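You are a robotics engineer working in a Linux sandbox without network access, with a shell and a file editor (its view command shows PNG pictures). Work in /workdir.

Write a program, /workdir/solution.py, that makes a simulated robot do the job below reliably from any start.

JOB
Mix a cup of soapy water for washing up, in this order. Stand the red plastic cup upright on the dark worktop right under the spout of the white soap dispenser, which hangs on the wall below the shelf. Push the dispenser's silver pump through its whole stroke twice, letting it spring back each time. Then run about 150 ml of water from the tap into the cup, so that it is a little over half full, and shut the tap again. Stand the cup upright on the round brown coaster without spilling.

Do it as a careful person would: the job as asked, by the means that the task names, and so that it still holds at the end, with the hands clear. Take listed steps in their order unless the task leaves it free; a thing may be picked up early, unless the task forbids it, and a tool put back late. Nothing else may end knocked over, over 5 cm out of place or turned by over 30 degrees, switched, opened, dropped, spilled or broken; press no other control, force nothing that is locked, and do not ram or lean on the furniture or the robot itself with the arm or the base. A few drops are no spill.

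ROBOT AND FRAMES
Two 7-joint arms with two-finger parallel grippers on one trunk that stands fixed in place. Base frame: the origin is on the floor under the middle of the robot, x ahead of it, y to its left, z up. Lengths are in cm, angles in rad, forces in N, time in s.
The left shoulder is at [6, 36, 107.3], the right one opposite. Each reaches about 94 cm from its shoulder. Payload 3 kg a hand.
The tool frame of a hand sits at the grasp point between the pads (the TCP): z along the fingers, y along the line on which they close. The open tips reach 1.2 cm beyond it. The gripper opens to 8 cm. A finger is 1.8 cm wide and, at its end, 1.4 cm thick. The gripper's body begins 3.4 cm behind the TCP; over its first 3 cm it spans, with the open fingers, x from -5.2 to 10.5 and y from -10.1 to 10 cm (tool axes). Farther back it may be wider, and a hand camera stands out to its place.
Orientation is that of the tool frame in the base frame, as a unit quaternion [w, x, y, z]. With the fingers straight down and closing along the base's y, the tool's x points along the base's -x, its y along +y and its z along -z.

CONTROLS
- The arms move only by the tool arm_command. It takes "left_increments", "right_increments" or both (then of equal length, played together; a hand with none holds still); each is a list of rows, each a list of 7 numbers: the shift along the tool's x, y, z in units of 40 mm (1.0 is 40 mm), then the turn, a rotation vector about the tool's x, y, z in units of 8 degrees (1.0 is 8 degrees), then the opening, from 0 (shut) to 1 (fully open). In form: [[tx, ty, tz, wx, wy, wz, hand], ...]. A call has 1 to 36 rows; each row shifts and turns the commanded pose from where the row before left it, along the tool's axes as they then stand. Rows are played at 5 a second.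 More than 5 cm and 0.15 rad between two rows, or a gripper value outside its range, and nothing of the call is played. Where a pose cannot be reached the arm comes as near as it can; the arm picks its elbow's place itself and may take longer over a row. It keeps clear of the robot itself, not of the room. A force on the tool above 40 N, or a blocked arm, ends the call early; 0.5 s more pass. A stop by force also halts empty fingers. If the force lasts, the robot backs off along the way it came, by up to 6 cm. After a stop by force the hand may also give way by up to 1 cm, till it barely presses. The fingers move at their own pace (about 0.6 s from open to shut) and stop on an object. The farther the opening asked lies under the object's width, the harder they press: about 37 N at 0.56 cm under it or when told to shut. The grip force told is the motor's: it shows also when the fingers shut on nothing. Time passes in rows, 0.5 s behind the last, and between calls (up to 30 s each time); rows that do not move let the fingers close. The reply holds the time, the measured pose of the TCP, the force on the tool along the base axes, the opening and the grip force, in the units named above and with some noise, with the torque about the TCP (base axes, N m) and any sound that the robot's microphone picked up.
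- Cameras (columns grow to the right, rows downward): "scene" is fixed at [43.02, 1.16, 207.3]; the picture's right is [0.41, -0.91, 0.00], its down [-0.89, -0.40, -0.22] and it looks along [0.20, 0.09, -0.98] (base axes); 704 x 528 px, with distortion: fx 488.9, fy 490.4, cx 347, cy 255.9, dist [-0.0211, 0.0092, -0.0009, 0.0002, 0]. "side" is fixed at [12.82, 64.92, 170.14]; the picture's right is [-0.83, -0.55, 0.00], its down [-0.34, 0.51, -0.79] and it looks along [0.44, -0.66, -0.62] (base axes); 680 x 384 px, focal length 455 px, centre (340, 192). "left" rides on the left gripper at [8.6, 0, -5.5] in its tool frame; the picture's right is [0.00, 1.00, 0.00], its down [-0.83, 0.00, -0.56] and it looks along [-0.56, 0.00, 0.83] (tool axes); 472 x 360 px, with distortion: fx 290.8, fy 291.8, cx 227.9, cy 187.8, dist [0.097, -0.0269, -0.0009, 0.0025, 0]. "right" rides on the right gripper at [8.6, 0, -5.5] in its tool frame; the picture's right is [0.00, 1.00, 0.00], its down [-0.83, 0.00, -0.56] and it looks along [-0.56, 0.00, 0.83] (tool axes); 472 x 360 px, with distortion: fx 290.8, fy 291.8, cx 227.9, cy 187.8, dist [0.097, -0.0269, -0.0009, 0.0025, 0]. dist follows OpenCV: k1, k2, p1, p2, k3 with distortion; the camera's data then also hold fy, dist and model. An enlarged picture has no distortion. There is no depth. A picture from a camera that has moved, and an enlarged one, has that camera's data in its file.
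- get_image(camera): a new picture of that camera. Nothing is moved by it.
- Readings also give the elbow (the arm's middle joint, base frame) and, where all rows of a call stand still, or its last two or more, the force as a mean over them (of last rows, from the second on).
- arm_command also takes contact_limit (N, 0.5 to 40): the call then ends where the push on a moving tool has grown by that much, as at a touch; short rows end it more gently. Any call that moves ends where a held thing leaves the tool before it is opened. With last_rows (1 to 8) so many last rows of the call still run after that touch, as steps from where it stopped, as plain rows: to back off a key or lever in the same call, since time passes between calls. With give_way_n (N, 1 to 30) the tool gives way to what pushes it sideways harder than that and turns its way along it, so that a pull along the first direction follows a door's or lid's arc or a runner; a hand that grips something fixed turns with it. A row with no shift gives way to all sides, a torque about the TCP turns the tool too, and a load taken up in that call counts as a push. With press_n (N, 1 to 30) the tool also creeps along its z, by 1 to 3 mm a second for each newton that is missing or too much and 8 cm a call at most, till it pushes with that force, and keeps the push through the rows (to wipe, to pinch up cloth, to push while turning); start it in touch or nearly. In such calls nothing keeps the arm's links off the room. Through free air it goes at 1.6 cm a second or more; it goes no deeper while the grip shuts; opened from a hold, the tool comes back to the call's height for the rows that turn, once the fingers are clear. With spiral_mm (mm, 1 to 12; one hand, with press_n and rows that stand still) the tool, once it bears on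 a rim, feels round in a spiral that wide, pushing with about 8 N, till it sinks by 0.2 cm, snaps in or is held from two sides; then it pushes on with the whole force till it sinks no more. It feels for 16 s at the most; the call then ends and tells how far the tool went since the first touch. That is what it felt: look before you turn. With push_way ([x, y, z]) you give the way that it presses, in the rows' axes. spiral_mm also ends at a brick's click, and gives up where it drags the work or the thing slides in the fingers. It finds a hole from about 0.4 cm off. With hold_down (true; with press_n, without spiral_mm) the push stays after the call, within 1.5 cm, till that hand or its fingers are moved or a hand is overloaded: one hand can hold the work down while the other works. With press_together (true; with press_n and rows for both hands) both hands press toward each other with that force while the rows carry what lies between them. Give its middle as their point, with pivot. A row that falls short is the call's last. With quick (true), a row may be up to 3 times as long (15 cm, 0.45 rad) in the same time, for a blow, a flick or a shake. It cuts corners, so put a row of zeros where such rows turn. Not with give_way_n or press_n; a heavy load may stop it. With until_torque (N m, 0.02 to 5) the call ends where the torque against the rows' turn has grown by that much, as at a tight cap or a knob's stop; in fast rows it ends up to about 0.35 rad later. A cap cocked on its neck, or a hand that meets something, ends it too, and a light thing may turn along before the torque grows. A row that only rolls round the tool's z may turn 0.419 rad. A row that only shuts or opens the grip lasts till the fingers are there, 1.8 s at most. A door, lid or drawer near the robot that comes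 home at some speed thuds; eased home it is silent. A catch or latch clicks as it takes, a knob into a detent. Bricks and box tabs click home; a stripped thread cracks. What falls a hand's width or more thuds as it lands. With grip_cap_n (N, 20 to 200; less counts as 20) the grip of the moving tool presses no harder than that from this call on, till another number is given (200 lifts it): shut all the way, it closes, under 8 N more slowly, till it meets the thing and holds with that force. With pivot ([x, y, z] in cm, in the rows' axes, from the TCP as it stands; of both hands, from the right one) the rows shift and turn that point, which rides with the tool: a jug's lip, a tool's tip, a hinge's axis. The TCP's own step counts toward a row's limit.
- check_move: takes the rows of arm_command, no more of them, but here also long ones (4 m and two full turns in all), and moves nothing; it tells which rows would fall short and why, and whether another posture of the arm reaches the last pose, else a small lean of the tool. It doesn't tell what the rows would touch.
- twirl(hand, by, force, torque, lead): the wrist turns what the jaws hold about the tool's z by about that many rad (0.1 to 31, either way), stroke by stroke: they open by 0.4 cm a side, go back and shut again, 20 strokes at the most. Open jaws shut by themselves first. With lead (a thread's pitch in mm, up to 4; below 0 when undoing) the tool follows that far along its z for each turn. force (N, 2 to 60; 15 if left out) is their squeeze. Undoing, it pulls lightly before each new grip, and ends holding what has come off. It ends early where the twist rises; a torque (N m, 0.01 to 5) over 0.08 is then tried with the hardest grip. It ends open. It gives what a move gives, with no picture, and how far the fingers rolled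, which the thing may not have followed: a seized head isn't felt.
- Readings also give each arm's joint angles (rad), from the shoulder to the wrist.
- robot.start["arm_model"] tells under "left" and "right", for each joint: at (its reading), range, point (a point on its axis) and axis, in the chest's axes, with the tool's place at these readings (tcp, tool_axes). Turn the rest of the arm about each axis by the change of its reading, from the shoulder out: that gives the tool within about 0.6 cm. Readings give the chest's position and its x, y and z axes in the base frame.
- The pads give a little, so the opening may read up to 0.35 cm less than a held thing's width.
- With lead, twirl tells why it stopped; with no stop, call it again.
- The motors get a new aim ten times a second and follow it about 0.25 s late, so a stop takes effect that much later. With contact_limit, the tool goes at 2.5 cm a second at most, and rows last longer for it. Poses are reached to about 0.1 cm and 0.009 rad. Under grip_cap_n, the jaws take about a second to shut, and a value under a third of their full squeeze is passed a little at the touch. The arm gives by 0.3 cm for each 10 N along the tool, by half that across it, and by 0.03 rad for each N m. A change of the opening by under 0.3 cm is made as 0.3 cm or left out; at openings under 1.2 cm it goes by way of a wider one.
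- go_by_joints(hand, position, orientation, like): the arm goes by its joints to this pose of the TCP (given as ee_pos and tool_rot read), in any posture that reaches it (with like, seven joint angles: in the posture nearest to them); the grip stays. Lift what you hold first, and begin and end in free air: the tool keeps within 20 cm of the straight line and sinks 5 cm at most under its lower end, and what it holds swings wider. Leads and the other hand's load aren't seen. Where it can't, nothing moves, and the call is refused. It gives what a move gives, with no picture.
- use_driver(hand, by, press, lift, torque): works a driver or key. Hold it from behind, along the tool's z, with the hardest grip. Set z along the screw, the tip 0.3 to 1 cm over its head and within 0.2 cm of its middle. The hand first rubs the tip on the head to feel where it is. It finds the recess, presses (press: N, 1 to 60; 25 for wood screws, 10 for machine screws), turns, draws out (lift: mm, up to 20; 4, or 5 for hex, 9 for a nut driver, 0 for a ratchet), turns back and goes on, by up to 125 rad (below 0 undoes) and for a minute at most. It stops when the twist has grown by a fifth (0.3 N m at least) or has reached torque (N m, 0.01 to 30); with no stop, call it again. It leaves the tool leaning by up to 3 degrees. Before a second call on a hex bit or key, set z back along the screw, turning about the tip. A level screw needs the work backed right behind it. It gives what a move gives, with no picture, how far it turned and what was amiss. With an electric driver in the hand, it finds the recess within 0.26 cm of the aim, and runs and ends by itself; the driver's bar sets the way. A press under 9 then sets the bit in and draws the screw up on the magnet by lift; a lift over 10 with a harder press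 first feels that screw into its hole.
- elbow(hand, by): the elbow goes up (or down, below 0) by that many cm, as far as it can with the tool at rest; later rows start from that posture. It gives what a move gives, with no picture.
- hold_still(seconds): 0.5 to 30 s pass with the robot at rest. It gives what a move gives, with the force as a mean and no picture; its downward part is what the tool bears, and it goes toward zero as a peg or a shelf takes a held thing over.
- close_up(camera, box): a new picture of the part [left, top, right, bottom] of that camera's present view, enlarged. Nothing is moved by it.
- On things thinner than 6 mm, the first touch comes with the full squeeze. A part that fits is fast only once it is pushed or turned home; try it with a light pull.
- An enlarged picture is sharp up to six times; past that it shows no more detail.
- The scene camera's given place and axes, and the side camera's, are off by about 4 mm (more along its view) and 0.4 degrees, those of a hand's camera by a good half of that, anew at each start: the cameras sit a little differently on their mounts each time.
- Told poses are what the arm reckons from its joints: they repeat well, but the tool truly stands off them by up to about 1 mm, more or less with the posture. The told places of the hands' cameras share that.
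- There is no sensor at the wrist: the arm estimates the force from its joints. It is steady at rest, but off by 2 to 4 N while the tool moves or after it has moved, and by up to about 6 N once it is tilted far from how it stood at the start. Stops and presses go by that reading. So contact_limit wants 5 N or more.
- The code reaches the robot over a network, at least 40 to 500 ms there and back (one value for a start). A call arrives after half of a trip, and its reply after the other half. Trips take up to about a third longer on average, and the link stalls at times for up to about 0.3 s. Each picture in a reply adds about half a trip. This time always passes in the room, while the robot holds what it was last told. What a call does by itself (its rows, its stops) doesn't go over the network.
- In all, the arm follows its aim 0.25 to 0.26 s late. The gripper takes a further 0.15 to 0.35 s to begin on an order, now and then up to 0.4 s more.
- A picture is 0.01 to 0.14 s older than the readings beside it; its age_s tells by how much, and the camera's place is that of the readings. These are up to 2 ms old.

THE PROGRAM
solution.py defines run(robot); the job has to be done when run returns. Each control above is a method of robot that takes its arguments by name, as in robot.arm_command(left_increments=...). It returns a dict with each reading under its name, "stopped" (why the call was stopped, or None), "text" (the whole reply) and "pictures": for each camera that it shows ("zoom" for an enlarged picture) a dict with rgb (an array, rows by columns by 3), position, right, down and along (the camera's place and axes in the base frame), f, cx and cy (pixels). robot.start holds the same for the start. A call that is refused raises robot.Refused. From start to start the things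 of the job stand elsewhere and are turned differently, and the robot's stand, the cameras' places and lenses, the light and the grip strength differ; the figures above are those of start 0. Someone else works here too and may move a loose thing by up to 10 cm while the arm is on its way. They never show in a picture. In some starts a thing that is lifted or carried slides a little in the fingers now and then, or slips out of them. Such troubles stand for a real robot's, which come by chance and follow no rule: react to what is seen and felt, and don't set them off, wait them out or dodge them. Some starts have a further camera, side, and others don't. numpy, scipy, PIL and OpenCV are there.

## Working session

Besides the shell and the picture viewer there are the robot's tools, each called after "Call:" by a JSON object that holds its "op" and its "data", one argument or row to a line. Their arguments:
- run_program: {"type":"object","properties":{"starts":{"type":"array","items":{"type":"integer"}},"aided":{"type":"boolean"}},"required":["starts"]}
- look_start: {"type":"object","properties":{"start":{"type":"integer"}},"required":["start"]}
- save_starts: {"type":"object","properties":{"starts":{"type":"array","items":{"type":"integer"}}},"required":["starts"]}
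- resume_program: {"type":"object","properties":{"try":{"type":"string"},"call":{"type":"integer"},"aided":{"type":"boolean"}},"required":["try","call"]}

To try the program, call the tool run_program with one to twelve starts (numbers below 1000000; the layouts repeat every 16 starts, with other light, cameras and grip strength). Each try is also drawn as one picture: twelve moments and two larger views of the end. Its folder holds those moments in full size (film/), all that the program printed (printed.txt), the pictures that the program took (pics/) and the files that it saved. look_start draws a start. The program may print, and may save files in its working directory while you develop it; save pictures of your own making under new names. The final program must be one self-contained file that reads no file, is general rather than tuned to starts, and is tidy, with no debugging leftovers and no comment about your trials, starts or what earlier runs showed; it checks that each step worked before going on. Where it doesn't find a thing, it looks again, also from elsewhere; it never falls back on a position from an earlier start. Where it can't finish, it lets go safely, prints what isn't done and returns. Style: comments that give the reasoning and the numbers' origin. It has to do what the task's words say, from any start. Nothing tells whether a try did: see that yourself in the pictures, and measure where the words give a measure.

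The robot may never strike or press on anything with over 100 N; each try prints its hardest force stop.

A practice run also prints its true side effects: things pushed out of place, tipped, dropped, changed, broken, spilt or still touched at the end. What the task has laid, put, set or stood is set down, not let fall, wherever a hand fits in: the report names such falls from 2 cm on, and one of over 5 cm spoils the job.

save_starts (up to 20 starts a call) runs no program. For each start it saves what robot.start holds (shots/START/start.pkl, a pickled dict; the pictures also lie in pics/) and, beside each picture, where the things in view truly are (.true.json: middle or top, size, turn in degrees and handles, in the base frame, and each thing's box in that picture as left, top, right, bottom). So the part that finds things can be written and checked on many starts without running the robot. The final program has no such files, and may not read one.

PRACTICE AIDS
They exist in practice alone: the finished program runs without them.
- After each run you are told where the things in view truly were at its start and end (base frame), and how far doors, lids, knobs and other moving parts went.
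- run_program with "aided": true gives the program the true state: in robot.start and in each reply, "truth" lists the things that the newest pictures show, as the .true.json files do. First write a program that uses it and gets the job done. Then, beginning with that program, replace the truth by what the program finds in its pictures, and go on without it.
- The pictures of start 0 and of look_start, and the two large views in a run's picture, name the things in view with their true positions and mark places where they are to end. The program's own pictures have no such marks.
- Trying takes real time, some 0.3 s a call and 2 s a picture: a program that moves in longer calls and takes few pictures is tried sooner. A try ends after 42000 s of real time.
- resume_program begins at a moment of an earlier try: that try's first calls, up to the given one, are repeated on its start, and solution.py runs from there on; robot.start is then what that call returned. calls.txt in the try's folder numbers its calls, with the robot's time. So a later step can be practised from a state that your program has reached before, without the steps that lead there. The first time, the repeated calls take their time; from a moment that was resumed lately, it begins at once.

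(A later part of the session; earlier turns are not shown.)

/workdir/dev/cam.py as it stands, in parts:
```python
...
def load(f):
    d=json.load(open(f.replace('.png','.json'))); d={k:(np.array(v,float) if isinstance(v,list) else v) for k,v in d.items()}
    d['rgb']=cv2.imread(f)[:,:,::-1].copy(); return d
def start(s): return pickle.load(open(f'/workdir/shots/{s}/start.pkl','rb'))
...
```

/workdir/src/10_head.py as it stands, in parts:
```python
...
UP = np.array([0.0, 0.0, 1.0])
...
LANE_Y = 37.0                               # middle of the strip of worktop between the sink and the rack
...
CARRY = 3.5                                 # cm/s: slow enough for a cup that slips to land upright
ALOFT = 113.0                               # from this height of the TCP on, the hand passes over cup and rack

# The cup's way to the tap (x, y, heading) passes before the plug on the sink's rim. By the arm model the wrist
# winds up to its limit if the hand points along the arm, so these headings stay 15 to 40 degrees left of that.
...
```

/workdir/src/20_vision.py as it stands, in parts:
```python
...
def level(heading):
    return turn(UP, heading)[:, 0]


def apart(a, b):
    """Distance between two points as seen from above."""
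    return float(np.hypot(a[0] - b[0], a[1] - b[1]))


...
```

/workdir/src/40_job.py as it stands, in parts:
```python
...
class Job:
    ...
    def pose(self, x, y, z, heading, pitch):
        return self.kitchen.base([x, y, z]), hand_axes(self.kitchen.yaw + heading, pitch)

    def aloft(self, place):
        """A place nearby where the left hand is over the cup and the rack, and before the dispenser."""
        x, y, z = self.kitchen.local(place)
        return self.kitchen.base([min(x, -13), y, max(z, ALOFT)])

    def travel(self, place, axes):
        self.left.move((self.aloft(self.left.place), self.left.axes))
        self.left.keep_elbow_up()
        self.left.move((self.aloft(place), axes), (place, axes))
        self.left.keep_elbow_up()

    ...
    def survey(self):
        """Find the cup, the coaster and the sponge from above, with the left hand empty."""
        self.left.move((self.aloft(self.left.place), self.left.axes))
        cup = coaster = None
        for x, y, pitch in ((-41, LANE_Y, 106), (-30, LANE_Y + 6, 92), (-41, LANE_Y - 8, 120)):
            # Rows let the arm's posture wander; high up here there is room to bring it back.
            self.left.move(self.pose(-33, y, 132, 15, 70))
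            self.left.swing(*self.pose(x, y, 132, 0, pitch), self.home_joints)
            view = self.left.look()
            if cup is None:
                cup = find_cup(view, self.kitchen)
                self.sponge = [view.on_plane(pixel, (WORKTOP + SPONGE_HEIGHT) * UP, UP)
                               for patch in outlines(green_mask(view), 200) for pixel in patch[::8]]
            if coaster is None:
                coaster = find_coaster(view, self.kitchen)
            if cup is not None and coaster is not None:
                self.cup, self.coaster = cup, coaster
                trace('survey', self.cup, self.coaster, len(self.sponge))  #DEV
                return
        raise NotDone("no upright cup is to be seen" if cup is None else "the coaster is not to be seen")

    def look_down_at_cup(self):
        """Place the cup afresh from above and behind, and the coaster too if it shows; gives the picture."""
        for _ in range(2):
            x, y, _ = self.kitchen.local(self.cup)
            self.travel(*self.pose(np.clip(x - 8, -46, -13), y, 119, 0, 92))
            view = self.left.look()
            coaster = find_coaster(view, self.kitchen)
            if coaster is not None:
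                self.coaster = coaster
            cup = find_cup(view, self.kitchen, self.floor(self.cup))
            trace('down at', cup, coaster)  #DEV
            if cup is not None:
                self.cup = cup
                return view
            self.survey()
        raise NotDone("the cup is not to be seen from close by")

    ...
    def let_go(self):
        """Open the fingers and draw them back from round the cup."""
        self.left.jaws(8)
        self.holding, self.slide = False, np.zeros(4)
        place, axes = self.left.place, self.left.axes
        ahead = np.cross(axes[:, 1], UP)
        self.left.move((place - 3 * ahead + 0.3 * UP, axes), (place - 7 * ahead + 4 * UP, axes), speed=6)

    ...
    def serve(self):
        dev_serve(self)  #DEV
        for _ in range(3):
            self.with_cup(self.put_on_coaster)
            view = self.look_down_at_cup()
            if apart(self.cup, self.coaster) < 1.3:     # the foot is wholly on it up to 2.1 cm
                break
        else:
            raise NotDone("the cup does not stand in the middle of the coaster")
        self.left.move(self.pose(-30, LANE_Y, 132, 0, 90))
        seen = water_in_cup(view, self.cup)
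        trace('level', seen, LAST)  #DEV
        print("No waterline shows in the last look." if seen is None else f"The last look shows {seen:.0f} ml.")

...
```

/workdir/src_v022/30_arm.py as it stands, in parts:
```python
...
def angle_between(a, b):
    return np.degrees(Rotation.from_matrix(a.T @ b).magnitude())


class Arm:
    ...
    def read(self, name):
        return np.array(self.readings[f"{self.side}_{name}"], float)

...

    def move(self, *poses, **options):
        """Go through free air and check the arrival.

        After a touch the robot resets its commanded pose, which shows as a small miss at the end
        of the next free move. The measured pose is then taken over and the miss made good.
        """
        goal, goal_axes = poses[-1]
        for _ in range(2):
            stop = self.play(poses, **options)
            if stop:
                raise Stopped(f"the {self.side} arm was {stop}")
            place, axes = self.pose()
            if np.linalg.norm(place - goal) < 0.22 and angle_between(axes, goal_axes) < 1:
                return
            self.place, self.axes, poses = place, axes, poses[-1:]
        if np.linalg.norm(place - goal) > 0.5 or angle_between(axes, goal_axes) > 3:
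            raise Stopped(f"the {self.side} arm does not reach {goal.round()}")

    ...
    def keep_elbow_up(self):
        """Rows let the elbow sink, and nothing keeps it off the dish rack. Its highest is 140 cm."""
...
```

```bash
cd /workdir; cp solution.py solution_v027.py; tail -14 runs/027_start102/calls.txt; cat > solution.py <<'E'
import numpy as np
from scipy.spatial.transform import Rotation as R
def run(robot):
    s=robot.start
    print({k:s[k] for k in s if k.startswith('left_')})
    A=R.from_quat(np.roll(s['left_tool_rot'],-1)); G=R.from_euler('ZY',[0,182],degrees=True)
    d=A.inv().apply(np.array([74.8,11,119])-s['left_ee_pos'])/4; w=np.degrees((A.inv()*G).as_rotvec())/8
    print(w*8, robot.check_move(left_increments=[list(d)+list(w)+[1]])['text'])
E
```

```text
95 105.8 s arm_command
96 108.0 s arm_command
97 110.2 s arm_command
98 112.4 s arm_command
99 114.6 s arm_command
100 117.2 s arm_command
101 118.7 s arm_command
102 119.9 s arm_command
103 120.0 s get_image
104 121.7 s arm_command
105 121.8 s get_image
106 122.7 s arm_command
107 125.3 s arm_command
108 126.1 s arm_command
```

Call:
{"op": "resume_program", "data": {
  "try": "027_start102",
  "call": 108
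}}

```text
start 102: the program ran to its end; ended at 126 s after 1 calls; force stops 0; side effects: soap pump was pressed out of turn; picture: runs/028_start102/film.png
truly, at the start (base frame, cm): plastic cup middle [36.6, 18.9, 96.0], turned -73.0 degrees; spot under the soap dispenser top [83.0, 11.0, 91.0], turned -90.0 degrees; dish soap pump middle [84.4, 11.0, 121.9], slid to -0.0 (shut 0.0, open 1.1); coaster middle [77.2, 9.0, 91.3], turned -3.0 degrees; tap spout middle [80.0, -27.0, 118.2], turned to 0.0 degrees (shut 0.0, open 60.0)
truly, at the end (base frame, cm): plastic cup middle [83.2, 11.0, 96.0], turned -123.0 degrees; spot under the soap dispenser top [83.0, 11.0, 91.0], turned -90.0 degrees; dish soap pump middle [84.4, 11.0, 121.9], slid to -0.0 (shut 0.0, open 1.1); coaster middle [75.6, 8.4, 91.3], turned -4.0 degrees; tap spout middle [80.0, -27.0, 118.2], turned to 0.0 degrees (shut 0.0, open 60.0); plug middle [87.2, -8.0, 92.6], turned -90.0 degrees; tap lever middle [87.8, -33.0, 98.2], turned to 0.0 degrees (shut 0.0, open 40.0); sponge middle [47.3, 23.0, 92.6]; tumbler middle [82.6, 9.0, 161.6], turned -90.0 degrees; dish rack middle [68.3, 45.0, 97.3], turned -90.0 degrees; tumbler middle [82.6, 18.0, 161.6], turned -90.0 degrees; tumbler middle [82.6, 0.0, 161.6], turned -90.0 degrees
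truly, parts that move: dish soap pump slides from 0 (shut) to 11 (open) mm: -0 at the start, -0 to 11 on the way, -0 at the end; tap spout turns from 0 (shut) to 60 (open) degrees: 0 at the start, 0 to 0 on the way, 0 at the end; tap lever turns from 0 (shut) to 40 (open) degrees: 0 at the start, 0 to 0 on the way, 0 at the end; top sink unit drawer slides from 0 (shut) to 475 (open) mm: 0 at the start, 0 to 0 on the way, 0 at the end
{'left_ee_pos': [74.86, 10.77, 119.18], 'left_tool_rot': [0.01, 0.0, 1.0, 0.0], 'left_ft_force': [-1.0, -0.8, -1.6], 'left_ft_torque': [0.17, -0.13, 0.16], 'left_finger_gap': 8.01, 'left_finger_force': 0.2, 'left_joint angles': [-2.604, -0.901, 2.477, 0.452, 0.525, 1.845, 0.251], 'left_elbow': [33.4, 25.59, 121.81]}
[0.        3.1458774 0.       ] every row is in reach
```

View /workdir/runs/027_start102/film.png

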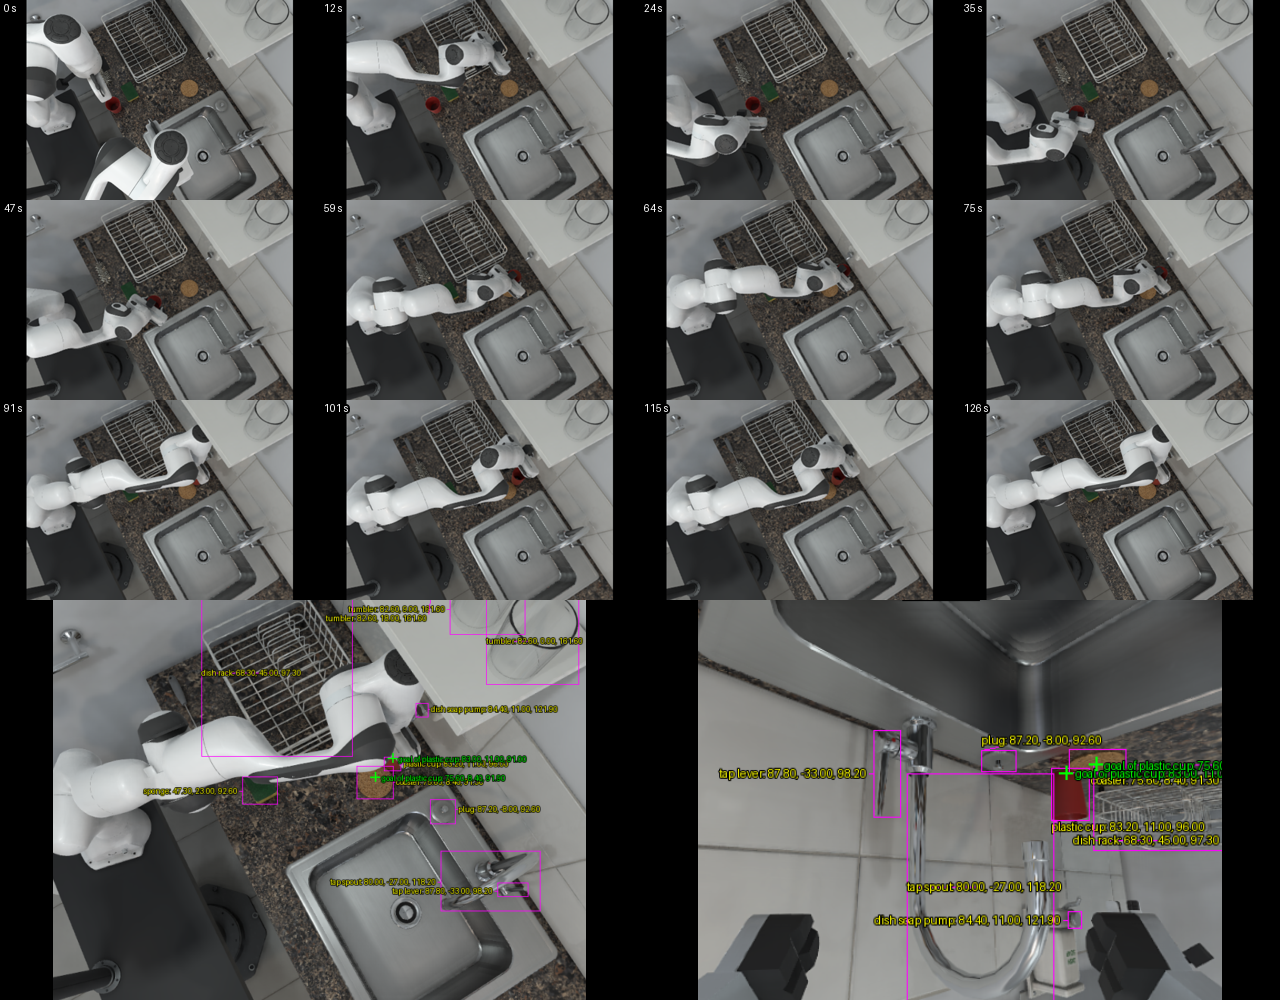

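```bash
cd /workdir; cp solution_v027.py solution.py; python3 - <<'E'
import pickle,glob,numpy as np,collections
for side in ('left','right'):
    D={}
    for run in sorted(glob.glob('runs/02[1-5]_*')):
        for n,name,k,r in pickle.load(open(run+'/log.pkl','rb')):
            if side+'_joint angles' in r:
                q=r[side+'_joint angles']; key=(int(run.split('start')[1])%16,)+tuple(int(v) for v in (np.array(r[side+'_ee_pos'])/4).round()*4)
                D[key]=min(D.get(key,9),q[3])
    print(side,[(k,round(v,2)) for k,v in sorted(D.items(),key=lambda a:a[1])[:14]])
S=pickle.load(open(glob.glob('shots/*/start.pkl')[0],'rb')); R=np.array(S['arm_model']['right']['range'])
Q=np.array([r['right_joint angles'] for run in glob.glob('runs/02[1-5]_*') for n,name,k,r in pickle.load(open(run+'/log.pkl','rb')) if 'right_joint angles' in r])
print('right margins',(Q.min(0)-R[:,0]).round(2),(R[:,1]-Q.max(0)).round(2))
R=np.array(S['arm_model']['left']['range'])
for run in sorted(glob.glob('runs/02[3-5]_*')):
    Q=np.array([r['left_joint angles'] for n,name,k,r in pickle.load(open(run+'/log.pkl','rb')) if 'left_joint angles' in r])
    m=np.minimum(Q.min(0)-R[:,0],R[:,1]-Q.max(0))
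    if m[[0,1,2,4,5]].min()<0.4: print(run[5:],int(run.split('start')[1])%16,m.round(2))
E
```

```text
left [((6, 76, 12, 120), 0.41), ((9, 76, 20, 120), 0.88), ((6, 68, 8, 120), 1.16), ((10, 72, 16, 120), 1.17), ((1, 68, 16, 120), 1.18), ((10, 68, 16, 120), 1.19), ((6, 68, -28, 100), 1.19), ((6, 68, -24, 100), 1.2), ((6, 56, 12, 132), 1.21), ((6, 56, 8, 132), 1.22), ((12, 68, 20, 120), 1.26), ((0, 68, 20, 120), 1.26), ((7, 68, 20, 120), 1.28), ((6, 84, 12, 124), 1.33)]
right [((6, 68, -40, 124), 1.42), ((9, 64, -28, 124), 1.43), ((6, 64, -40, 124), 1.44), ((6, 88, -32, 104), 1.48), ((9, 88, -24, 104), 1.58), ((0, 60, -28, 124), 1.64), ((10, 60, -32, 124), 1.64), ((12, 60, -28, 124), 1.65), ((7, 60, -28, 124), 1.65), ((10, 60, -36, 124), 1.65), ((1, 60, -32, 124), 1.66), ((1, 60, -36, 124), 1.66), ((6, 84, -36, 108), 1.72), ((9, 84, -28, 108), 1.76)]
right margins [2.97 0.49 0.82 1.32 2.31 0.24 2.06] [0.41 1.44 2.78 0.24 2.38 1.52 1.44]
023_start74 10 [0.64 0.93 0.4  0.17 1.45 0.61 0.14]
023_start75 11 [1.73 0.29 1.87 0.   1.19 0.79 0.04]
023_start76 12 [0.64 0.75 0.34 0.03 1.17 0.47 0.08]
023_start77 13 [0.72 0.24 0.36 0.03 1.05 0.43 0.12]
023_start79 15 [2.02 0.35 1.97 0.01 1.19 0.88 0.09]
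023_start81 1 [0.55 1.06 0.3  0.22 1.43 0.59 0.13]
023_start85 5 [0.75 0.35 0.66 0.01 1.19 0.51 0.  ]
023_start87 7 [ 0.96  0.39  1.22  0.    0.9   0.69 -0.  ]
024_start70 6 [0.25 0.81 0.13 0.29 1.62 0.76 0.18]
024_start73 9 [0.38 0.54 0.46 0.01 1.42 0.47 0.07]
025_start90 10 [0.62 0.92 0.4  0.18 1.45 0.6  0.14]
025_start92 12 [0.64 0.75 0.35 0.03 1.19 0.47 0.06]
025_start93 13 [0.72 0.26 0.71 0.02 1.14 0.42 0.03]
025_start96 0 [0.59 0.25 0.3  0.   1.2  0.41 0.04]
025_start97 1 [0.29 0.96 0.34 0.22 1.38 0.48 0.1 ]
```

```bash
cd /workdir; python3 - <<'E'
def sub(p,*pairs):
    s=open(p).read()
    for a,b in pairs:
        assert s.count(a)==1,(a,s.count(a)); s=s.replace(a,b)
    open(p,'w').write(s)
sub('src/10_head.py',('''ALOFT = 113.0                               # from this height of the TCP on, the hand passes over cup and rack
''','''ALOFT = 113.0                               # from this height of the TCP on, the hand passes over cup and rack
SHOULDER, STRETCH = (6.0, 36.0), 68.0       # looking down from aloft, the left arm is straight 73 cm from its shoulder
'''))
sub('src/30_arm.py',('''    def move(self, *poses, **options):
        """Go through free air and check the arrival.
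''','''    def move(self, *poses, rough=False, **options):
        """Go through free air and check the arrival; rough will do for a pose to pass or to look from.
'''),('''        if np.linalg.norm(place - goal) > 0.5 or angle_between(axes, goal_axes) > 3:
''','''        most_cm, most_degrees = (2.5, 10) if rough else (0.5, 3)
        if np.linalg.norm(place - goal) > most_cm or angle_between(axes, goal_axes) > most_degrees:
'''))
sub('src/40_job.py',('''        self.left.move((self.aloft(self.left.place), self.left.axes))
        self.left.keep_elbow_up()
        self.left.move((self.aloft(place), axes), (place, axes))
''','''        self.left.move((self.aloft(self.left.place), self.left.axes), rough=True)
        self.left.keep_elbow_up()
        self.left.move((self.aloft(place), axes), (place, axes), rough=True)
'''),('''        self.left.move((self.aloft(self.left.place), self.left.axes))
        cup = coaster = None''','''        self.left.move((self.aloft(self.left.place), self.left.axes), rough=True)
        cup = coaster = None'''),
('''self.left.move(self.pose(-33, y, 132, 15, 70))''','''self.left.move(self.pose(-33, y, 132, 15, 70), rough=True)'''),
('''            self.travel(*self.pose(np.clip(x - 8, -46, -13), y, 119, 0, 92))
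''','''            place, axes = self.pose(np.clip(x - 8, -46, -13), y, 119, 0, 92)
            self.travel(place - max(apart(place, SHOULDER) - STRETCH, 0) * level(self.kitchen.yaw), axes)
'''),
('''(place - 7 * ahead + 4 * UP, axes), speed=6)''','''(place - 7 * ahead + 4 * UP, axes), rough=True, speed=6)'''),
('''self.left.move(self.pose(-30, LANE_Y, 132, 0, 90))''','''self.left.move(self.pose(-30, LANE_Y, 132, 0, 90), rough=True)'''))
E
sh dev/build.sh final; awk 'length>120{print FNR": "length}' solution.py; md5sum solution.py
```

```text
1156 solution.py
790c182d075cd29b8a5bef807e875c30  solution.py
```

Call:
{"op": "run_program", "data": {
  "starts": [118,134,121,114,115,116,117,119,120,122,125,127]
}}

```text
start 118: the program ran to its end; ended at 371 s after 298 calls; force stops 0; side effects: none; picture: runs/029_start118/film.png
truly, at the start (base frame, cm): plastic cup middle [36.6, 18.9, 96.0], turned -73.0 degrees; spot under the soap dispenser top [83.0, 11.0, 91.0], turned -90.0 degrees; dish soap pump middle [84.4, 11.0, 121.9], slid to -0.0 (shut 0.0, open 1.1); coaster middle [77.2, 9.0, 91.3], turned -3.0 degrees
truly, at the end (base frame, cm): plastic cup middle [75.2, 8.4, 96.6], turned -143.0 degrees; spot under the soap dispenser top [83.0, 11.0, 91.0], turned -90.0 degrees; dish soap pump middle [84.4, 11.0, 121.9], slid to -0.0 (shut 0.0, open 1.1); coaster middle [75.6, 8.2, 91.3], turned -3.0 degrees; tap spout middle [80.0, -27.0, 118.2], turned to -0.0 degrees (shut 0.0, open 60.0); tumbler middle [82.6, 0.0, 161.6], turned -90.0 degrees; tap lever middle [87.8, -33.0, 98.2], turned to 0.1 degrees (shut 0.0, open 40.0); sponge middle [47.3, 23.0, 92.6]; ice tub lid middle [62.0, -85.0, 94.3], turned -90.0 degrees
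truly, parts that move: dish soap pump slides from 0 (shut) to 11 (open) mm: -0 at the start, -0 to 11 on the way, -0 at the end; tap spout turns from 0 (shut) to 60 (open) degrees: 0 at the start, 0 to 0 on the way, -0 at the end; tap lever turns from 0 (shut) to 40 (open) degrees: 0 at the start, 0 to 4.9 on the way, 0.1 at the end; top sink unit drawer slides from 0 (shut) to 475 (open) mm: 0 at the start, 0 to 0 on the way, 0 at the end
The last look shows 143 ml.
The cup of soapy water stands on the coaster.

start 134: the program ran to its end; ended at 398 s after 290 calls; force stops 0; side effects: none; picture: runs/029_start134/film.png
truly, at the start (base frame, cm): plastic cup middle [36.6, 18.9, 96.0], turned -73.0 degrees; spot under the soap dispenser top [83.0, 11.0, 91.0], turned -90.0 degrees; dish soap pump middle [84.4, 11.0, 121.9], slid to -0.0 (shut 0.0, open 1.1); coaster middle [77.2, 9.0, 91.3], turned -3.0 degrees; tap spout middle [80.0, -27.0, 118.2], turned to 0.0 degrees (shut 0.0, open 60.0); tumbler middle [82.6, 18.0, 161.6], turned -90.0 degrees; tumbler middle [82.6, 9.0, 161.6], turned -90.0 degrees; tumbler middle [82.6, 0.0, 161.6], turned -90.0 degrees
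truly, at the end (base frame, cm): plastic cup middle [75.6, 8.4, 96.6], turned -123.0 degrees; spot under the soap dispenser top [83.0, 11.0, 91.0], turned -90.0 degrees; dish soap pump middle [84.4, 11.0, 121.9], slid to -0.0 (shut 0.0, open 1.1); coaster middle [75.6, 8.4, 91.3], turned -4.0 degrees; tap spout middle [80.0, -27.0, 118.2], turned to -0.0 degrees (shut 0.0, open 60.0); tumbler middle [82.6, 9.0, 161.6], turned -90.0 degrees; tumbler middle [82.6, 18.0, 161.6], turned -90.0 degrees; tumbler middle [82.6, 0.0, 161.6], turned -90.0 degrees; tap lever middle [87.8, -33.0, 98.2], turned to 0.0 degrees (shut 0.0, open 40.0); sponge middle [47.3, 23.0, 92.6]
truly, parts that move: dish soap pump slides from 0 (shut) to 11 (open) mm: -0 at the start, -0 to 11 on the way, -0 at the end; tap spout turns from 0 (shut) to 60 (open) degrees: 0 at the start, 0 to 0 on the way, -0 at the end; tap lever turns from 0 (shut) to 40 (open) degrees: 0 at the start, 0 to 4.1 on the way, 0 at the end; top sink unit drawer slides from 0 (shut) to 475 (open) mm: 0 at the start, 0 to 0 on the way, 0 at the end
The last look shows 146 ml.
The cup of soapy water stands on the coaster.

start 121: the program ran to its end; ended at 335 s after 264 calls; force stops 0; side effects: none; picture: runs/029_start121/film.png
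truly, at the start (base frame, cm): plastic cup middle [44.2, 16.5, 96.0], turned -90.0 degrees; spot under the soap dispenser top [83.0, 21.0, 91.0], turned -90.0 degrees; dish soap pump middle [84.4, 21.0, 121.9], slid to -0.0 (shut 0.0, open 1.1); coaster middle [59.4, 24.9, 91.3], turned 124.0 degrees; kitchen timer middle [80.6, 38.0, 158.7], turned -90.0 degrees
truly, at the end (base frame, cm): plastic cup middle [59.6, 24.9, 96.6], turned -71.0 degrees; spot under the soap dispenser top [83.0, 21.0, 91.0], turned -90.0 degrees; dish soap pump middle [84.4, 21.0, 121.9], slid to -0.0 (shut 0.0, open 1.1); coaster middle [59.4, 24.9, 91.3], turned 124.0 degrees; tap spout middle [80.0, -17.0, 118.2], turned to -0.0 degrees (shut 0.0, open 60.0); tumbler middle [82.6, 19.0, 161.6], turned -90.0 degrees; tumbler middle [82.6, 28.0, 161.6], turned -90.0 degrees; tumbler middle [82.6, 10.0, 161.6], turned -90.0 degrees; tap lever middle [87.8, -23.0, 98.2], turned to 0.0 degrees (shut 0.0, open 40.0); kitchen timer middle [80.6, 38.0, 158.7], turned -90.0 degrees; dial middle [80.6, 38.0, 161.8], turned to 0.0 degrees (shut 0.0, open 355.0); sponge middle [45.3, 33.0, 92.6]; ice tub lid middle [62.0, -75.0, 94.3], turned -90.0 degrees
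truly, parts that move: dish soap pump slides from 0 (shut) to 11 (open) mm: -0 at the start, -0 to 11 on the way, -0 at the end; tap spout turns from 0 (shut) to 60 (open) degrees: 0 at the start, 0 to 0 on the way, -0 at the end; tap lever turns from 0 (shut) to 40 (open) degrees: 0 at the start, 0 to 4.6 on the way, 0 at the end; dial turns from 0 (shut) to 355 (open) degrees: 0 at the start, 0 to 0 on the way, 0 at the end
The last look shows 152 ml.
The cup of soapy water stands on the coaster.

start 114: the program ran to its end; ended at 456 s after 328 calls; force stops 0; side effects: none; picture: runs/029_start114/film.png
truly, at the start (base frame, cm): plastic cup middle [46.4, 14.6, 96.0], turned 42.0 degrees; spot under the soap dispenser top [73.0, 21.0, 91.0], turned -90.0 degrees; dish soap pump middle [74.4, 21.0, 121.9], slid to -0.0 (shut 0.0, open 1.1); coaster middle [66.3, 17.3, 91.3], turned -59.0 degrees; tap spout middle [70.0, -17.0, 118.2], turned to 0.0 degrees (shut 0.0, open 60.0); tumbler middle [72.6, 19.0, 161.6], turned -90.0 degrees; tumbler middle [72.6, 10.0, 161.6], turned -90.0 degrees; tumbler middle [72.6, 28.0, 161.6], turned -90.0 degrees; kitchen timer middle [70.6, 38.0, 158.7], turned -90.0 degrees; dial middle [70.6, 38.0, 161.8], turned to 0.0 degrees (shut 0.0, open 355.0)
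truly, at the end (base frame, cm): plastic cup middle [65.7, 17.1, 96.6], turned 35.0 degrees; spot under the soap dispenser top [73.0, 21.0, 91.0], turned -90.0 degrees; dish soap pump middle [74.4, 21.0, 121.9], slid to -0.0 (shut 0.0, open 1.1); coaster middle [65.9, 17.1, 91.3], turned -59.0 degrees; tap spout middle [70.0, -17.0, 118.2], turned to 0.0 degrees (shut 0.0, open 60.0); tumbler middle [72.6, 19.0, 161.6], turned -90.0 degrees; tumbler middle [72.6, 28.0, 161.6], turned -90.0 degrees; tumbler middle [72.6, 10.0, 161.6], turned -90.0 degrees; tap lever middle [77.8, -23.0, 98.2], turned to 0.0 degrees (shut 0.0, open 40.0); kitchen timer middle [70.6, 38.0, 158.7], turned -90.0 degrees; dial middle [70.6, 38.0, 161.8], turned to 0.0 degrees (shut 0.0, open 355.0); sponge middle [45.1, 33.0, 92.6]; ice tub lid middle [52.0, -75.0, 94.3], turned -90.0 degrees
truly, parts that move: dish soap pump slides from 0 (shut) to 11 (open) mm: -0 at the start, -0 to 11 on the way, -0 at the end; tap spout turns from 0 (shut) to 60 (open) degrees: 0 at the start, 0 to 0 on the way, 0 at the end; dial turns from 0 (shut) to 355 (open) degrees: 0 at the start, 0 to 0 on the way, 0 at the end; tap lever turns from 0 (shut) to 40 (open) degrees: 0 at the start, 0 to 4.6 on the way, 0 at the end
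Taking a fresh grip: the cup slid in the fingers.
Taking a fresh grip: the cup slid in the fingers.
The last look shows 149 ml.
The cup of soapy water stands on the coaster.

start 115: the program ran to its end; ended at 377 s after 276 calls; force stops 0; side effects: none; picture: runs/029_start115/film.png
truly, at the start (base frame, cm): plastic cup middle [46.1, 10.5, 96.0], turned 65.0 degrees; spot under the soap dispenser top [73.0, 16.0, 91.0], turned -90.0 degrees; dish soap pump middle [74.4, 16.0, 121.9], slid to -0.0 (shut 0.0, open 1.1); coaster middle [72.8, 11.0, 91.3], turned -133.0 degrees; tap spout middle [70.0, -22.0, 118.2], turned to 0.0 degrees (shut 0.0, open 60.0); tumbler middle [72.6, 5.0, 161.6], turned -90.0 degrees; tumbler middle [72.6, 14.0, 161.6], turned -90.0 degrees
truly, at the end (base frame, cm): plastic cup middle [75.9, 10.3, 96.6], turned 64.0 degrees; spot under the soap dispenser top [73.0, 16.0, 91.0], turned -90.0 degrees; dish soap pump middle [74.4, 16.0, 121.9], slid to -0.0 (shut 0.0, open 1.1); coaster middle [76.2, 10.0, 91.3], turned -131.0 degrees; tap spout middle [70.0, -22.0, 118.2], turned to 0.0 degrees (shut 0.0, open 60.0); tumbler middle [72.6, 14.0, 161.6], turned -90.0 degrees; tumbler middle [72.6, 5.0, 161.6], turned -90.0 degrees; tap lever middle [77.8, -28.0, 98.2], turned to 0.0 degrees (shut 0.0, open 40.0); sponge middle [40.0, 31.2, 92.6]; ice tub lid middle [52.0, -80.0, 94.3], turned -90.0 degrees
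truly, parts that move: dish soap pump slides from 0 (shut) to 11 (open) mm: -0 at the start, -0 to 11 on the way, -0 at the end; tap spout turns from 0 (shut) to 60 (open) degrees: 0 at the start, 0 to 0 on the way, 0 at the end; tap lever turns from 0 (shut) to 40 (open) degrees: 0 at the start, 0 to 4.2 on the way, 0 at the end
The last look shows 148 ml.
The cup of soapy water stands on the coaster.

start 116: the program ran to its end; ended at 332 s after 254 calls; force stops 0; side effects: none; picture: runs/029_start116/film.png
truly, at the start (base frame, cm): plastic cup middle [40.7, 27.6, 96.0], turned 3.0 degrees; spot under the soap dispenser top [73.0, 26.0, 91.0], turned -90.0 degrees; dish soap pump middle [74.4, 26.0, 121.9], slid to -0.0 (shut 0.0, open 1.1); coaster middle [52.6, 19.0, 91.5], turned -5.0 degrees; sponge middle [44.0, 38.0, 92.6]
truly, at the end (base frame, cm): plastic cup middle [52.7, 19.3, 96.8], turned -16.0 degrees; spot under the soap dispenser top [73.0, 26.0, 91.0], turned -90.0 degrees; dish soap pump middle [74.4, 26.0, 121.9], slid to -0.0 (shut 0.0, open 1.1); coaster middle [52.6, 19.0, 91.5], turned -5.0 degrees; tap spout middle [70.0, -12.0, 118.2], turned to 0.0 degrees (shut 0.0, open 60.0); tap lever middle [77.8, -18.0, 98.2], turned to 0.0 degrees (shut 0.0, open 40.0); sponge middle [44.0, 38.0, 92.6]
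truly, parts that move: dish soap pump slides from 0 (shut) to 11 (open) mm: -0 at the start, -0 to 11 on the way, -0 at the end; tap spout turns from 0 (shut) to 60 (open) degrees: 0 at the start, 0 to 0 on the way, 0 at the end; tap lever turns from 0 (shut) to 40 (open) degrees: 0 at the start, 0 to 4.7 on the way, 0 at the end
The last look shows 151 ml.
The cup of soapy water stands on the coaster.

start 117: the program ran to its end; ended at 449 s after 277 calls; force stops 0; side effects: none; picture: runs/029_start117/film.png
truly, at the start (base frame, cm): plastic cup middle [31.8, 29.2, 96.0], turned -141.0 degrees; spot under the soap dispenser top [73.0, 21.0, 91.0], turned -90.0 degrees; dish soap pump middle [74.4, 21.0, 121.9], slid to -0.0 (shut 0.0, open 1.1); coaster middle [37.0, 16.8, 91.3], turned -172.0 degrees; kitchen timer middle [70.6, 38.0, 158.7], turned -90.0 degrees; tumbler middle [72.6, 28.0, 161.6], turned -90.0 degrees; tumbler middle [72.6, 19.0, 161.6], turned -90.0 degrees; dial middle [70.6, 38.0, 161.8], turned to 0.0 degrees (shut 0.0, open 355.0); tumbler middle [72.6, 10.0, 161.6], turned -90.0 degrees; tap spout middle [70.0, -17.0, 118.2], turned to 0.0 degrees (shut 0.0, open 60.0)
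truly, at the end (base frame, cm): plastic cup middle [37.2, 16.4, 96.6], turned 169.0 degrees; spot under the soap dispenser top [73.0, 21.0, 91.0], turned -90.0 degrees; dish soap pump middle [74.4, 21.0, 121.9], slid to -0.0 (shut 0.0, open 1.1); coaster middle [37.0, 16.8, 91.3], turned -172.0 degrees; tap spout middle [70.0, -17.0, 118.2], turned to -0.0 degrees (shut 0.0, open 60.0); tumbler middle [72.6, 19.0, 161.6], turned -90.0 degrees; tumbler middle [72.6, 28.0, 161.6], turned -90.0 degrees; tumbler middle [72.6, 10.0, 161.6], turned -90.0 degrees; tap lever middle [77.8, -23.0, 98.2], turned to 0.0 degrees (shut 0.0, open 40.0); kitchen timer middle [70.6, 38.0, 158.7], turned -90.0 degrees; dial middle [70.6, 38.0, 161.8], turned to 0.0 degrees (shut 0.0, open 355.0); sponge middle [43.0, 33.0, 92.6]; ice tub lid middle [52.0, -75.0, 94.3], turned -90.0 degrees
truly, parts that move: dish soap pump slides from 0 (shut) to 11 (open) mm: -0 at the start, -0 to 11 on the way, -0 at the end; dial turns from 0 (shut) to 355 (open) degrees: 0 at the start, 0 to 0 on the way, 0 at the end; tap spout turns from 0 (shut) to 60 (open) degrees: 0 at the start, 0 to 0 on the way, -0 at the end; tap lever turns from 0 (shut) to 40 (open) degrees: 0 at the start, 0 to 4.3 on the way, 0 at the end; top sink unit drawer slides from 0 (shut) to 475 (open) mm: 0 at the start, 0 to 0 on the way, 0 at the end
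The last look shows 149 ml.
The cup of soapy water stands on the coaster.

start 119: the program ran to its end; ended at 380 s after 253 calls; force stops 0; side effects: none; picture: runs/029_start119/film.png
truly, at the start (base frame, cm): plastic cup middle [33.7, 18.2, 96.0], turned -110.0 degrees; spot under the soap dispenser top [78.0, 21.0, 91.0], turned -90.0 degrees; dish soap pump middle [79.4, 21.0, 121.9], slid to -0.0 (shut 0.0, open 1.1); coaster middle [51.2, 22.6, 91.3], turned -109.0 degrees; tap spout middle [75.0, -17.0, 118.2], turned to 0.0 degrees (shut 0.0, open 60.0); tumbler middle [77.6, 19.0, 161.6], turned -90.0 degrees
truly, at the end (base frame, cm): plastic cup middle [51.1, 22.3, 96.6], turned -110.0 degrees; spot under the soap dispenser top [78.0, 21.0, 91.0], turned -90.0 degrees; dish soap pump middle [79.4, 21.0, 121.9], slid to -0.0 (shut 0.0, open 1.1); coaster middle [51.2, 22.6, 91.3], turned -109.0 degrees; tap spout middle [75.0, -17.0, 118.2], turned to -0.0 degrees (shut 0.0, open 60.0); tumbler middle [77.6, 19.0, 161.6], turned -90.0 degrees; tumbler middle [77.6, 28.0, 161.6], turned -90.0 degrees; tumbler middle [77.6, 10.0, 161.6], turned -90.0 degrees; tap lever middle [82.8, -23.0, 98.2], turned to 0.0 degrees (shut 0.0, open 40.0); ice tub lid middle [57.0, -75.0, 94.3], turned -90.0 degrees; sponge middle [39.1, 33.0, 92.6]
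truly, parts that move: dish soap pump slides from 0 (shut) to 11 (open) mm: -0 at the start, -0 to 11 on the way, -0 at the end; tap spout turns from 0 (shut) to 60 (open) degrees: 0 at the start, 0 to 0 on the way, -0 at the end; tap lever turns from 0 (shut) to 40 (open) degrees: 0 at the start, 0 to 4.3 on the way, 0 at the end; top sink unit drawer slides from 0 (shut) to 475 (open) mm: 0 at the start, 0 to 0 on the way, 0 at the end
The last look shows 148 ml.
The cup of soapy water stands on the coaster.

start 120: the program ran to its end; ended at 441 s after 321 calls; force stops 0; side effects: none; picture: runs/029_start120/film.png
truly, at the start (base frame, cm): plastic cup middle [35.1, 11.3, 96.0], turned -23.0 degrees; spot under the soap dispenser top [73.0, 16.0, 91.0], turned -90.0 degrees; dish soap pump middle [74.4, 16.0, 121.9], slid to -0.0 (shut 0.0, open 1.1); coaster middle [78.1, 17.3, 91.3], turned 13.0 degrees; tap spout middle [70.0, -22.0, 118.2], turned to 0.0 degrees (shut 0.0, open 60.0); tumbler middle [72.6, 5.0, 161.6], turned -90.0 degrees
truly, at the end (base frame, cm): plastic cup middle [78.6, 20.1, 96.6], turned 4.0 degrees; spot under the soap dispenser top [73.0, 16.0, 91.0], turned -90.0 degrees; dish soap pump middle [74.4, 16.0, 121.9], slid to -0.0 (shut 0.0, open 1.1); coaster middle [78.5, 20.5, 91.3], turned 15.0 degrees; tap spout middle [70.0, -22.0, 118.2], turned to -0.0 degrees (shut 0.0, open 60.0); tumbler middle [72.6, 5.0, 161.6], turned -90.0 degrees; tap lever middle [77.8, -28.0, 98.2], turned to 0.0 degrees (shut 0.0, open 40.0); sponge middle [46.3, 28.0, 92.6]; ice tub lid middle [52.0, -80.0, 94.3], turned -90.0 degrees
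truly, parts that move: dish soap pump slides from 0 (shut) to 11 (open) mm: -0 at the start, -0 to 11 on the way, -0 at the end; tap spout turns from 0 (shut) to 60 (open) degrees: 0 at the start, 0 to 0 on the way, -0 at the end; tap lever turns from 0 (shut) to 40 (open) degrees: 0 at the start, 0 to 4 on the way, 0 at the end
Taking a fresh grip: the cup slid in the fingers.
The last look shows 146 ml.
The cup of soapy water stands on the coaster.

start 122: the program ran to its end; ended at 381 s after 298 calls; force stops 0; side effects: none; picture: runs/029_start122/film.png
truly, at the start (base frame, cm): plastic cup middle [48.0, 10.7, 96.0], turned -81.0 degrees; spot under the soap dispenser top [78.0, 16.0, 91.0], turned -90.0 degrees; dish soap pump middle [79.4, 16.0, 121.9], slid to -0.0 (shut 0.0, open 1.1); coaster middle [74.5, 13.7, 91.3], turned 118.0 degrees; tumbler middle [77.6, 14.0, 161.6], turned -90.0 degrees; tap spout middle [75.0, -22.0, 118.2], turned to 0.0 degrees (shut 0.0, open 60.0); tumbler middle [77.6, 5.0, 161.6], turned -90.0 degrees
truly, at the end (base frame, cm): plastic cup middle [71.4, 12.1, 96.6], turned -76.0 degrees; spot under the soap dispenser top [78.0, 16.0, 91.0], turned -90.0 degrees; dish soap pump middle [79.4, 16.0, 121.9], slid to -0.0 (shut 0.0, open 1.1); coaster middle [71.6, 11.9, 91.3], turned 115.0 degrees; tap spout middle [75.0, -22.0, 118.2], turned to -0.0 degrees (shut 0.0, open 60.0); tumbler middle [77.6, 14.0, 161.6], turned -90.0 degrees; tumbler middle [77.6, 5.0, 161.6], turned -90.0 degrees; tap lever middle [82.8, -28.0, 98.2], turned to 0.0 degrees (shut 0.0, open 40.0); sponge middle [52.0, 28.0, 92.6]
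truly, parts that move: dish soap pump slides from 0 (shut) to 11 (open) mm: -0 at the start, -0 to 11 on the way, -0 at the end; tap spout turns from 0 (shut) to 60 (open) degrees: 0 at the start, 0 to 0 on the way, -0 at the end; tap lever turns from 0 (shut) to 40 (open) degrees: 0 at the start, 0 to 3.8 on the way, 0 at the end
The last look shows 146 ml.
The cup of soapy water stands on the coaster.

start 125: the program ran to its end; ended at 474 s after 297 calls; force stops 2, the hardest at 40 N; side effects: none; picture: runs/029_start125/film.png
truly, at the start (base frame, cm): plastic cup middle [27.0, 18.5, 96.0], turned 71.0 degrees; spot under the soap dispenser top [73.0, 26.0, 91.0], turned -90.0 degrees; dish soap pump middle [74.4, 26.0, 121.9], slid to -0.0 (shut 0.0, open 1.1); coaster middle [53.8, 31.6, 91.3], turned 171.0 degrees; tumbler middle [72.6, 33.0, 161.6], turned -90.0 degrees; tumbler middle [72.6, 24.0, 161.6], turned -90.0 degrees; tumbler middle [72.6, 15.0, 161.6], turned -90.0 degrees
truly, at the end (base frame, cm): plastic cup middle [53.3, 30.9, 96.6], turned 75.0 degrees; spot under the soap dispenser top [73.0, 26.0, 91.0], turned -90.0 degrees; dish soap pump middle [74.4, 26.0, 121.9], slid to -0.0 (shut 0.0, open 1.1); coaster middle [53.8, 31.6, 91.3], turned 171.0 degrees; tap spout middle [70.0, -12.0, 118.2], turned to -0.0 degrees (shut 0.0, open 60.0); tumbler middle [72.6, 24.0, 161.6], turned -90.0 degrees; tumbler middle [72.6, 33.0, 161.6], turned -90.0 degrees; tumbler middle [72.6, 15.0, 161.6], turned -90.0 degrees; tap lever middle [77.8, -18.0, 98.2], turned to 0.0 degrees (shut 0.0, open 40.0); ice tub lid middle [52.0, -70.0, 94.3], turned -90.0 degrees; sponge middle [33.1, 38.0, 92.6]
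truly, parts that move: dish soap pump slides from 0 (shut) to 11 (open) mm: -0 at the start, -0 to 10.8 on the way, -0 at the end; tap spout turns from 0 (shut) to 60 (open) degrees: 0 at the start, 0 to 0 on the way, -0 at the end; tap lever turns from 0 (shut) to 40 (open) degrees: 0 at the start, 0 to 4.9 on the way, 0 at the end; top sink unit drawer slides from 0 (shut) to 475 (open) mm: 0 at the start, 0 to 0 on the way, 0 at the end; second sink unit drawer slides from 0 (shut) to 475 (open) mm: 0 at the start, 0 to 0 on the way, 0 at the end
The last look shows 145 ml.
The cup of soapy water stands on the coaster.

start 127: the program ran to its end; ended at 373 s after 285 calls; force stops 0; side effects: none; picture: runs/029_start127/film.png
truly, at the start (base frame, cm): plastic cup middle [34.4, 20.5, 96.0], turned 4.0 degrees; spot under the soap dispenser top [73.0, 21.0, 91.0], turned -90.0 degrees; dish soap pump middle [74.4, 21.0, 121.9], slid to -0.0 (shut 0.0, open 1.1); coaster middle [48.5, 26.3, 91.3], turned -106.0 degrees; tap spout middle [70.0, -17.0, 118.2], turned to 0.0 degrees (shut 0.0, open 60.0); tumbler middle [72.6, 19.0, 161.6], turned -90.0 degrees; tumbler middle [72.6, 10.0, 161.6], turned -90.0 degrees
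truly, at the end (base frame, cm): plastic cup middle [48.6, 26.3, 96.6], turned 39.0 degrees; spot under the soap dispenser top [73.0, 21.0, 91.0], turned -90.0 degrees; dish soap pump middle [74.4, 21.0, 121.9], slid to -0.0 (shut 0.0, open 1.1); coaster middle [48.5, 26.3, 91.3], turned -106.0 degrees; tap spout middle [70.0, -17.0, 118.2], turned to -0.0 degrees (shut 0.0, open 60.0); tumbler middle [72.6, 19.0, 161.6], turned -90.0 degrees; tumbler middle [72.6, 10.0, 161.6], turned -90.0 degrees; tap lever middle [77.8, -23.0, 98.2], turned to 0.0 degrees (shut 0.0, open 40.0); sponge middle [36.9, 33.0, 92.6]
truly, parts that move: dish soap pump slides from 0 (shut) to 11 (open) mm: -0 at the start, -0 to 11 on the way, -0 at the end; tap spout turns from 0 (shut) to 60 (open) degrees: 0 at the start, 0 to 0 on the way, -0 at the end; tap lever turns from 0 (shut) to 40 (open) degrees: 0 at the start, 0 to 5.9 on the way, 0 at the end
The last look shows 214 ml.
The cup of soapy water stands on the coaster.
```

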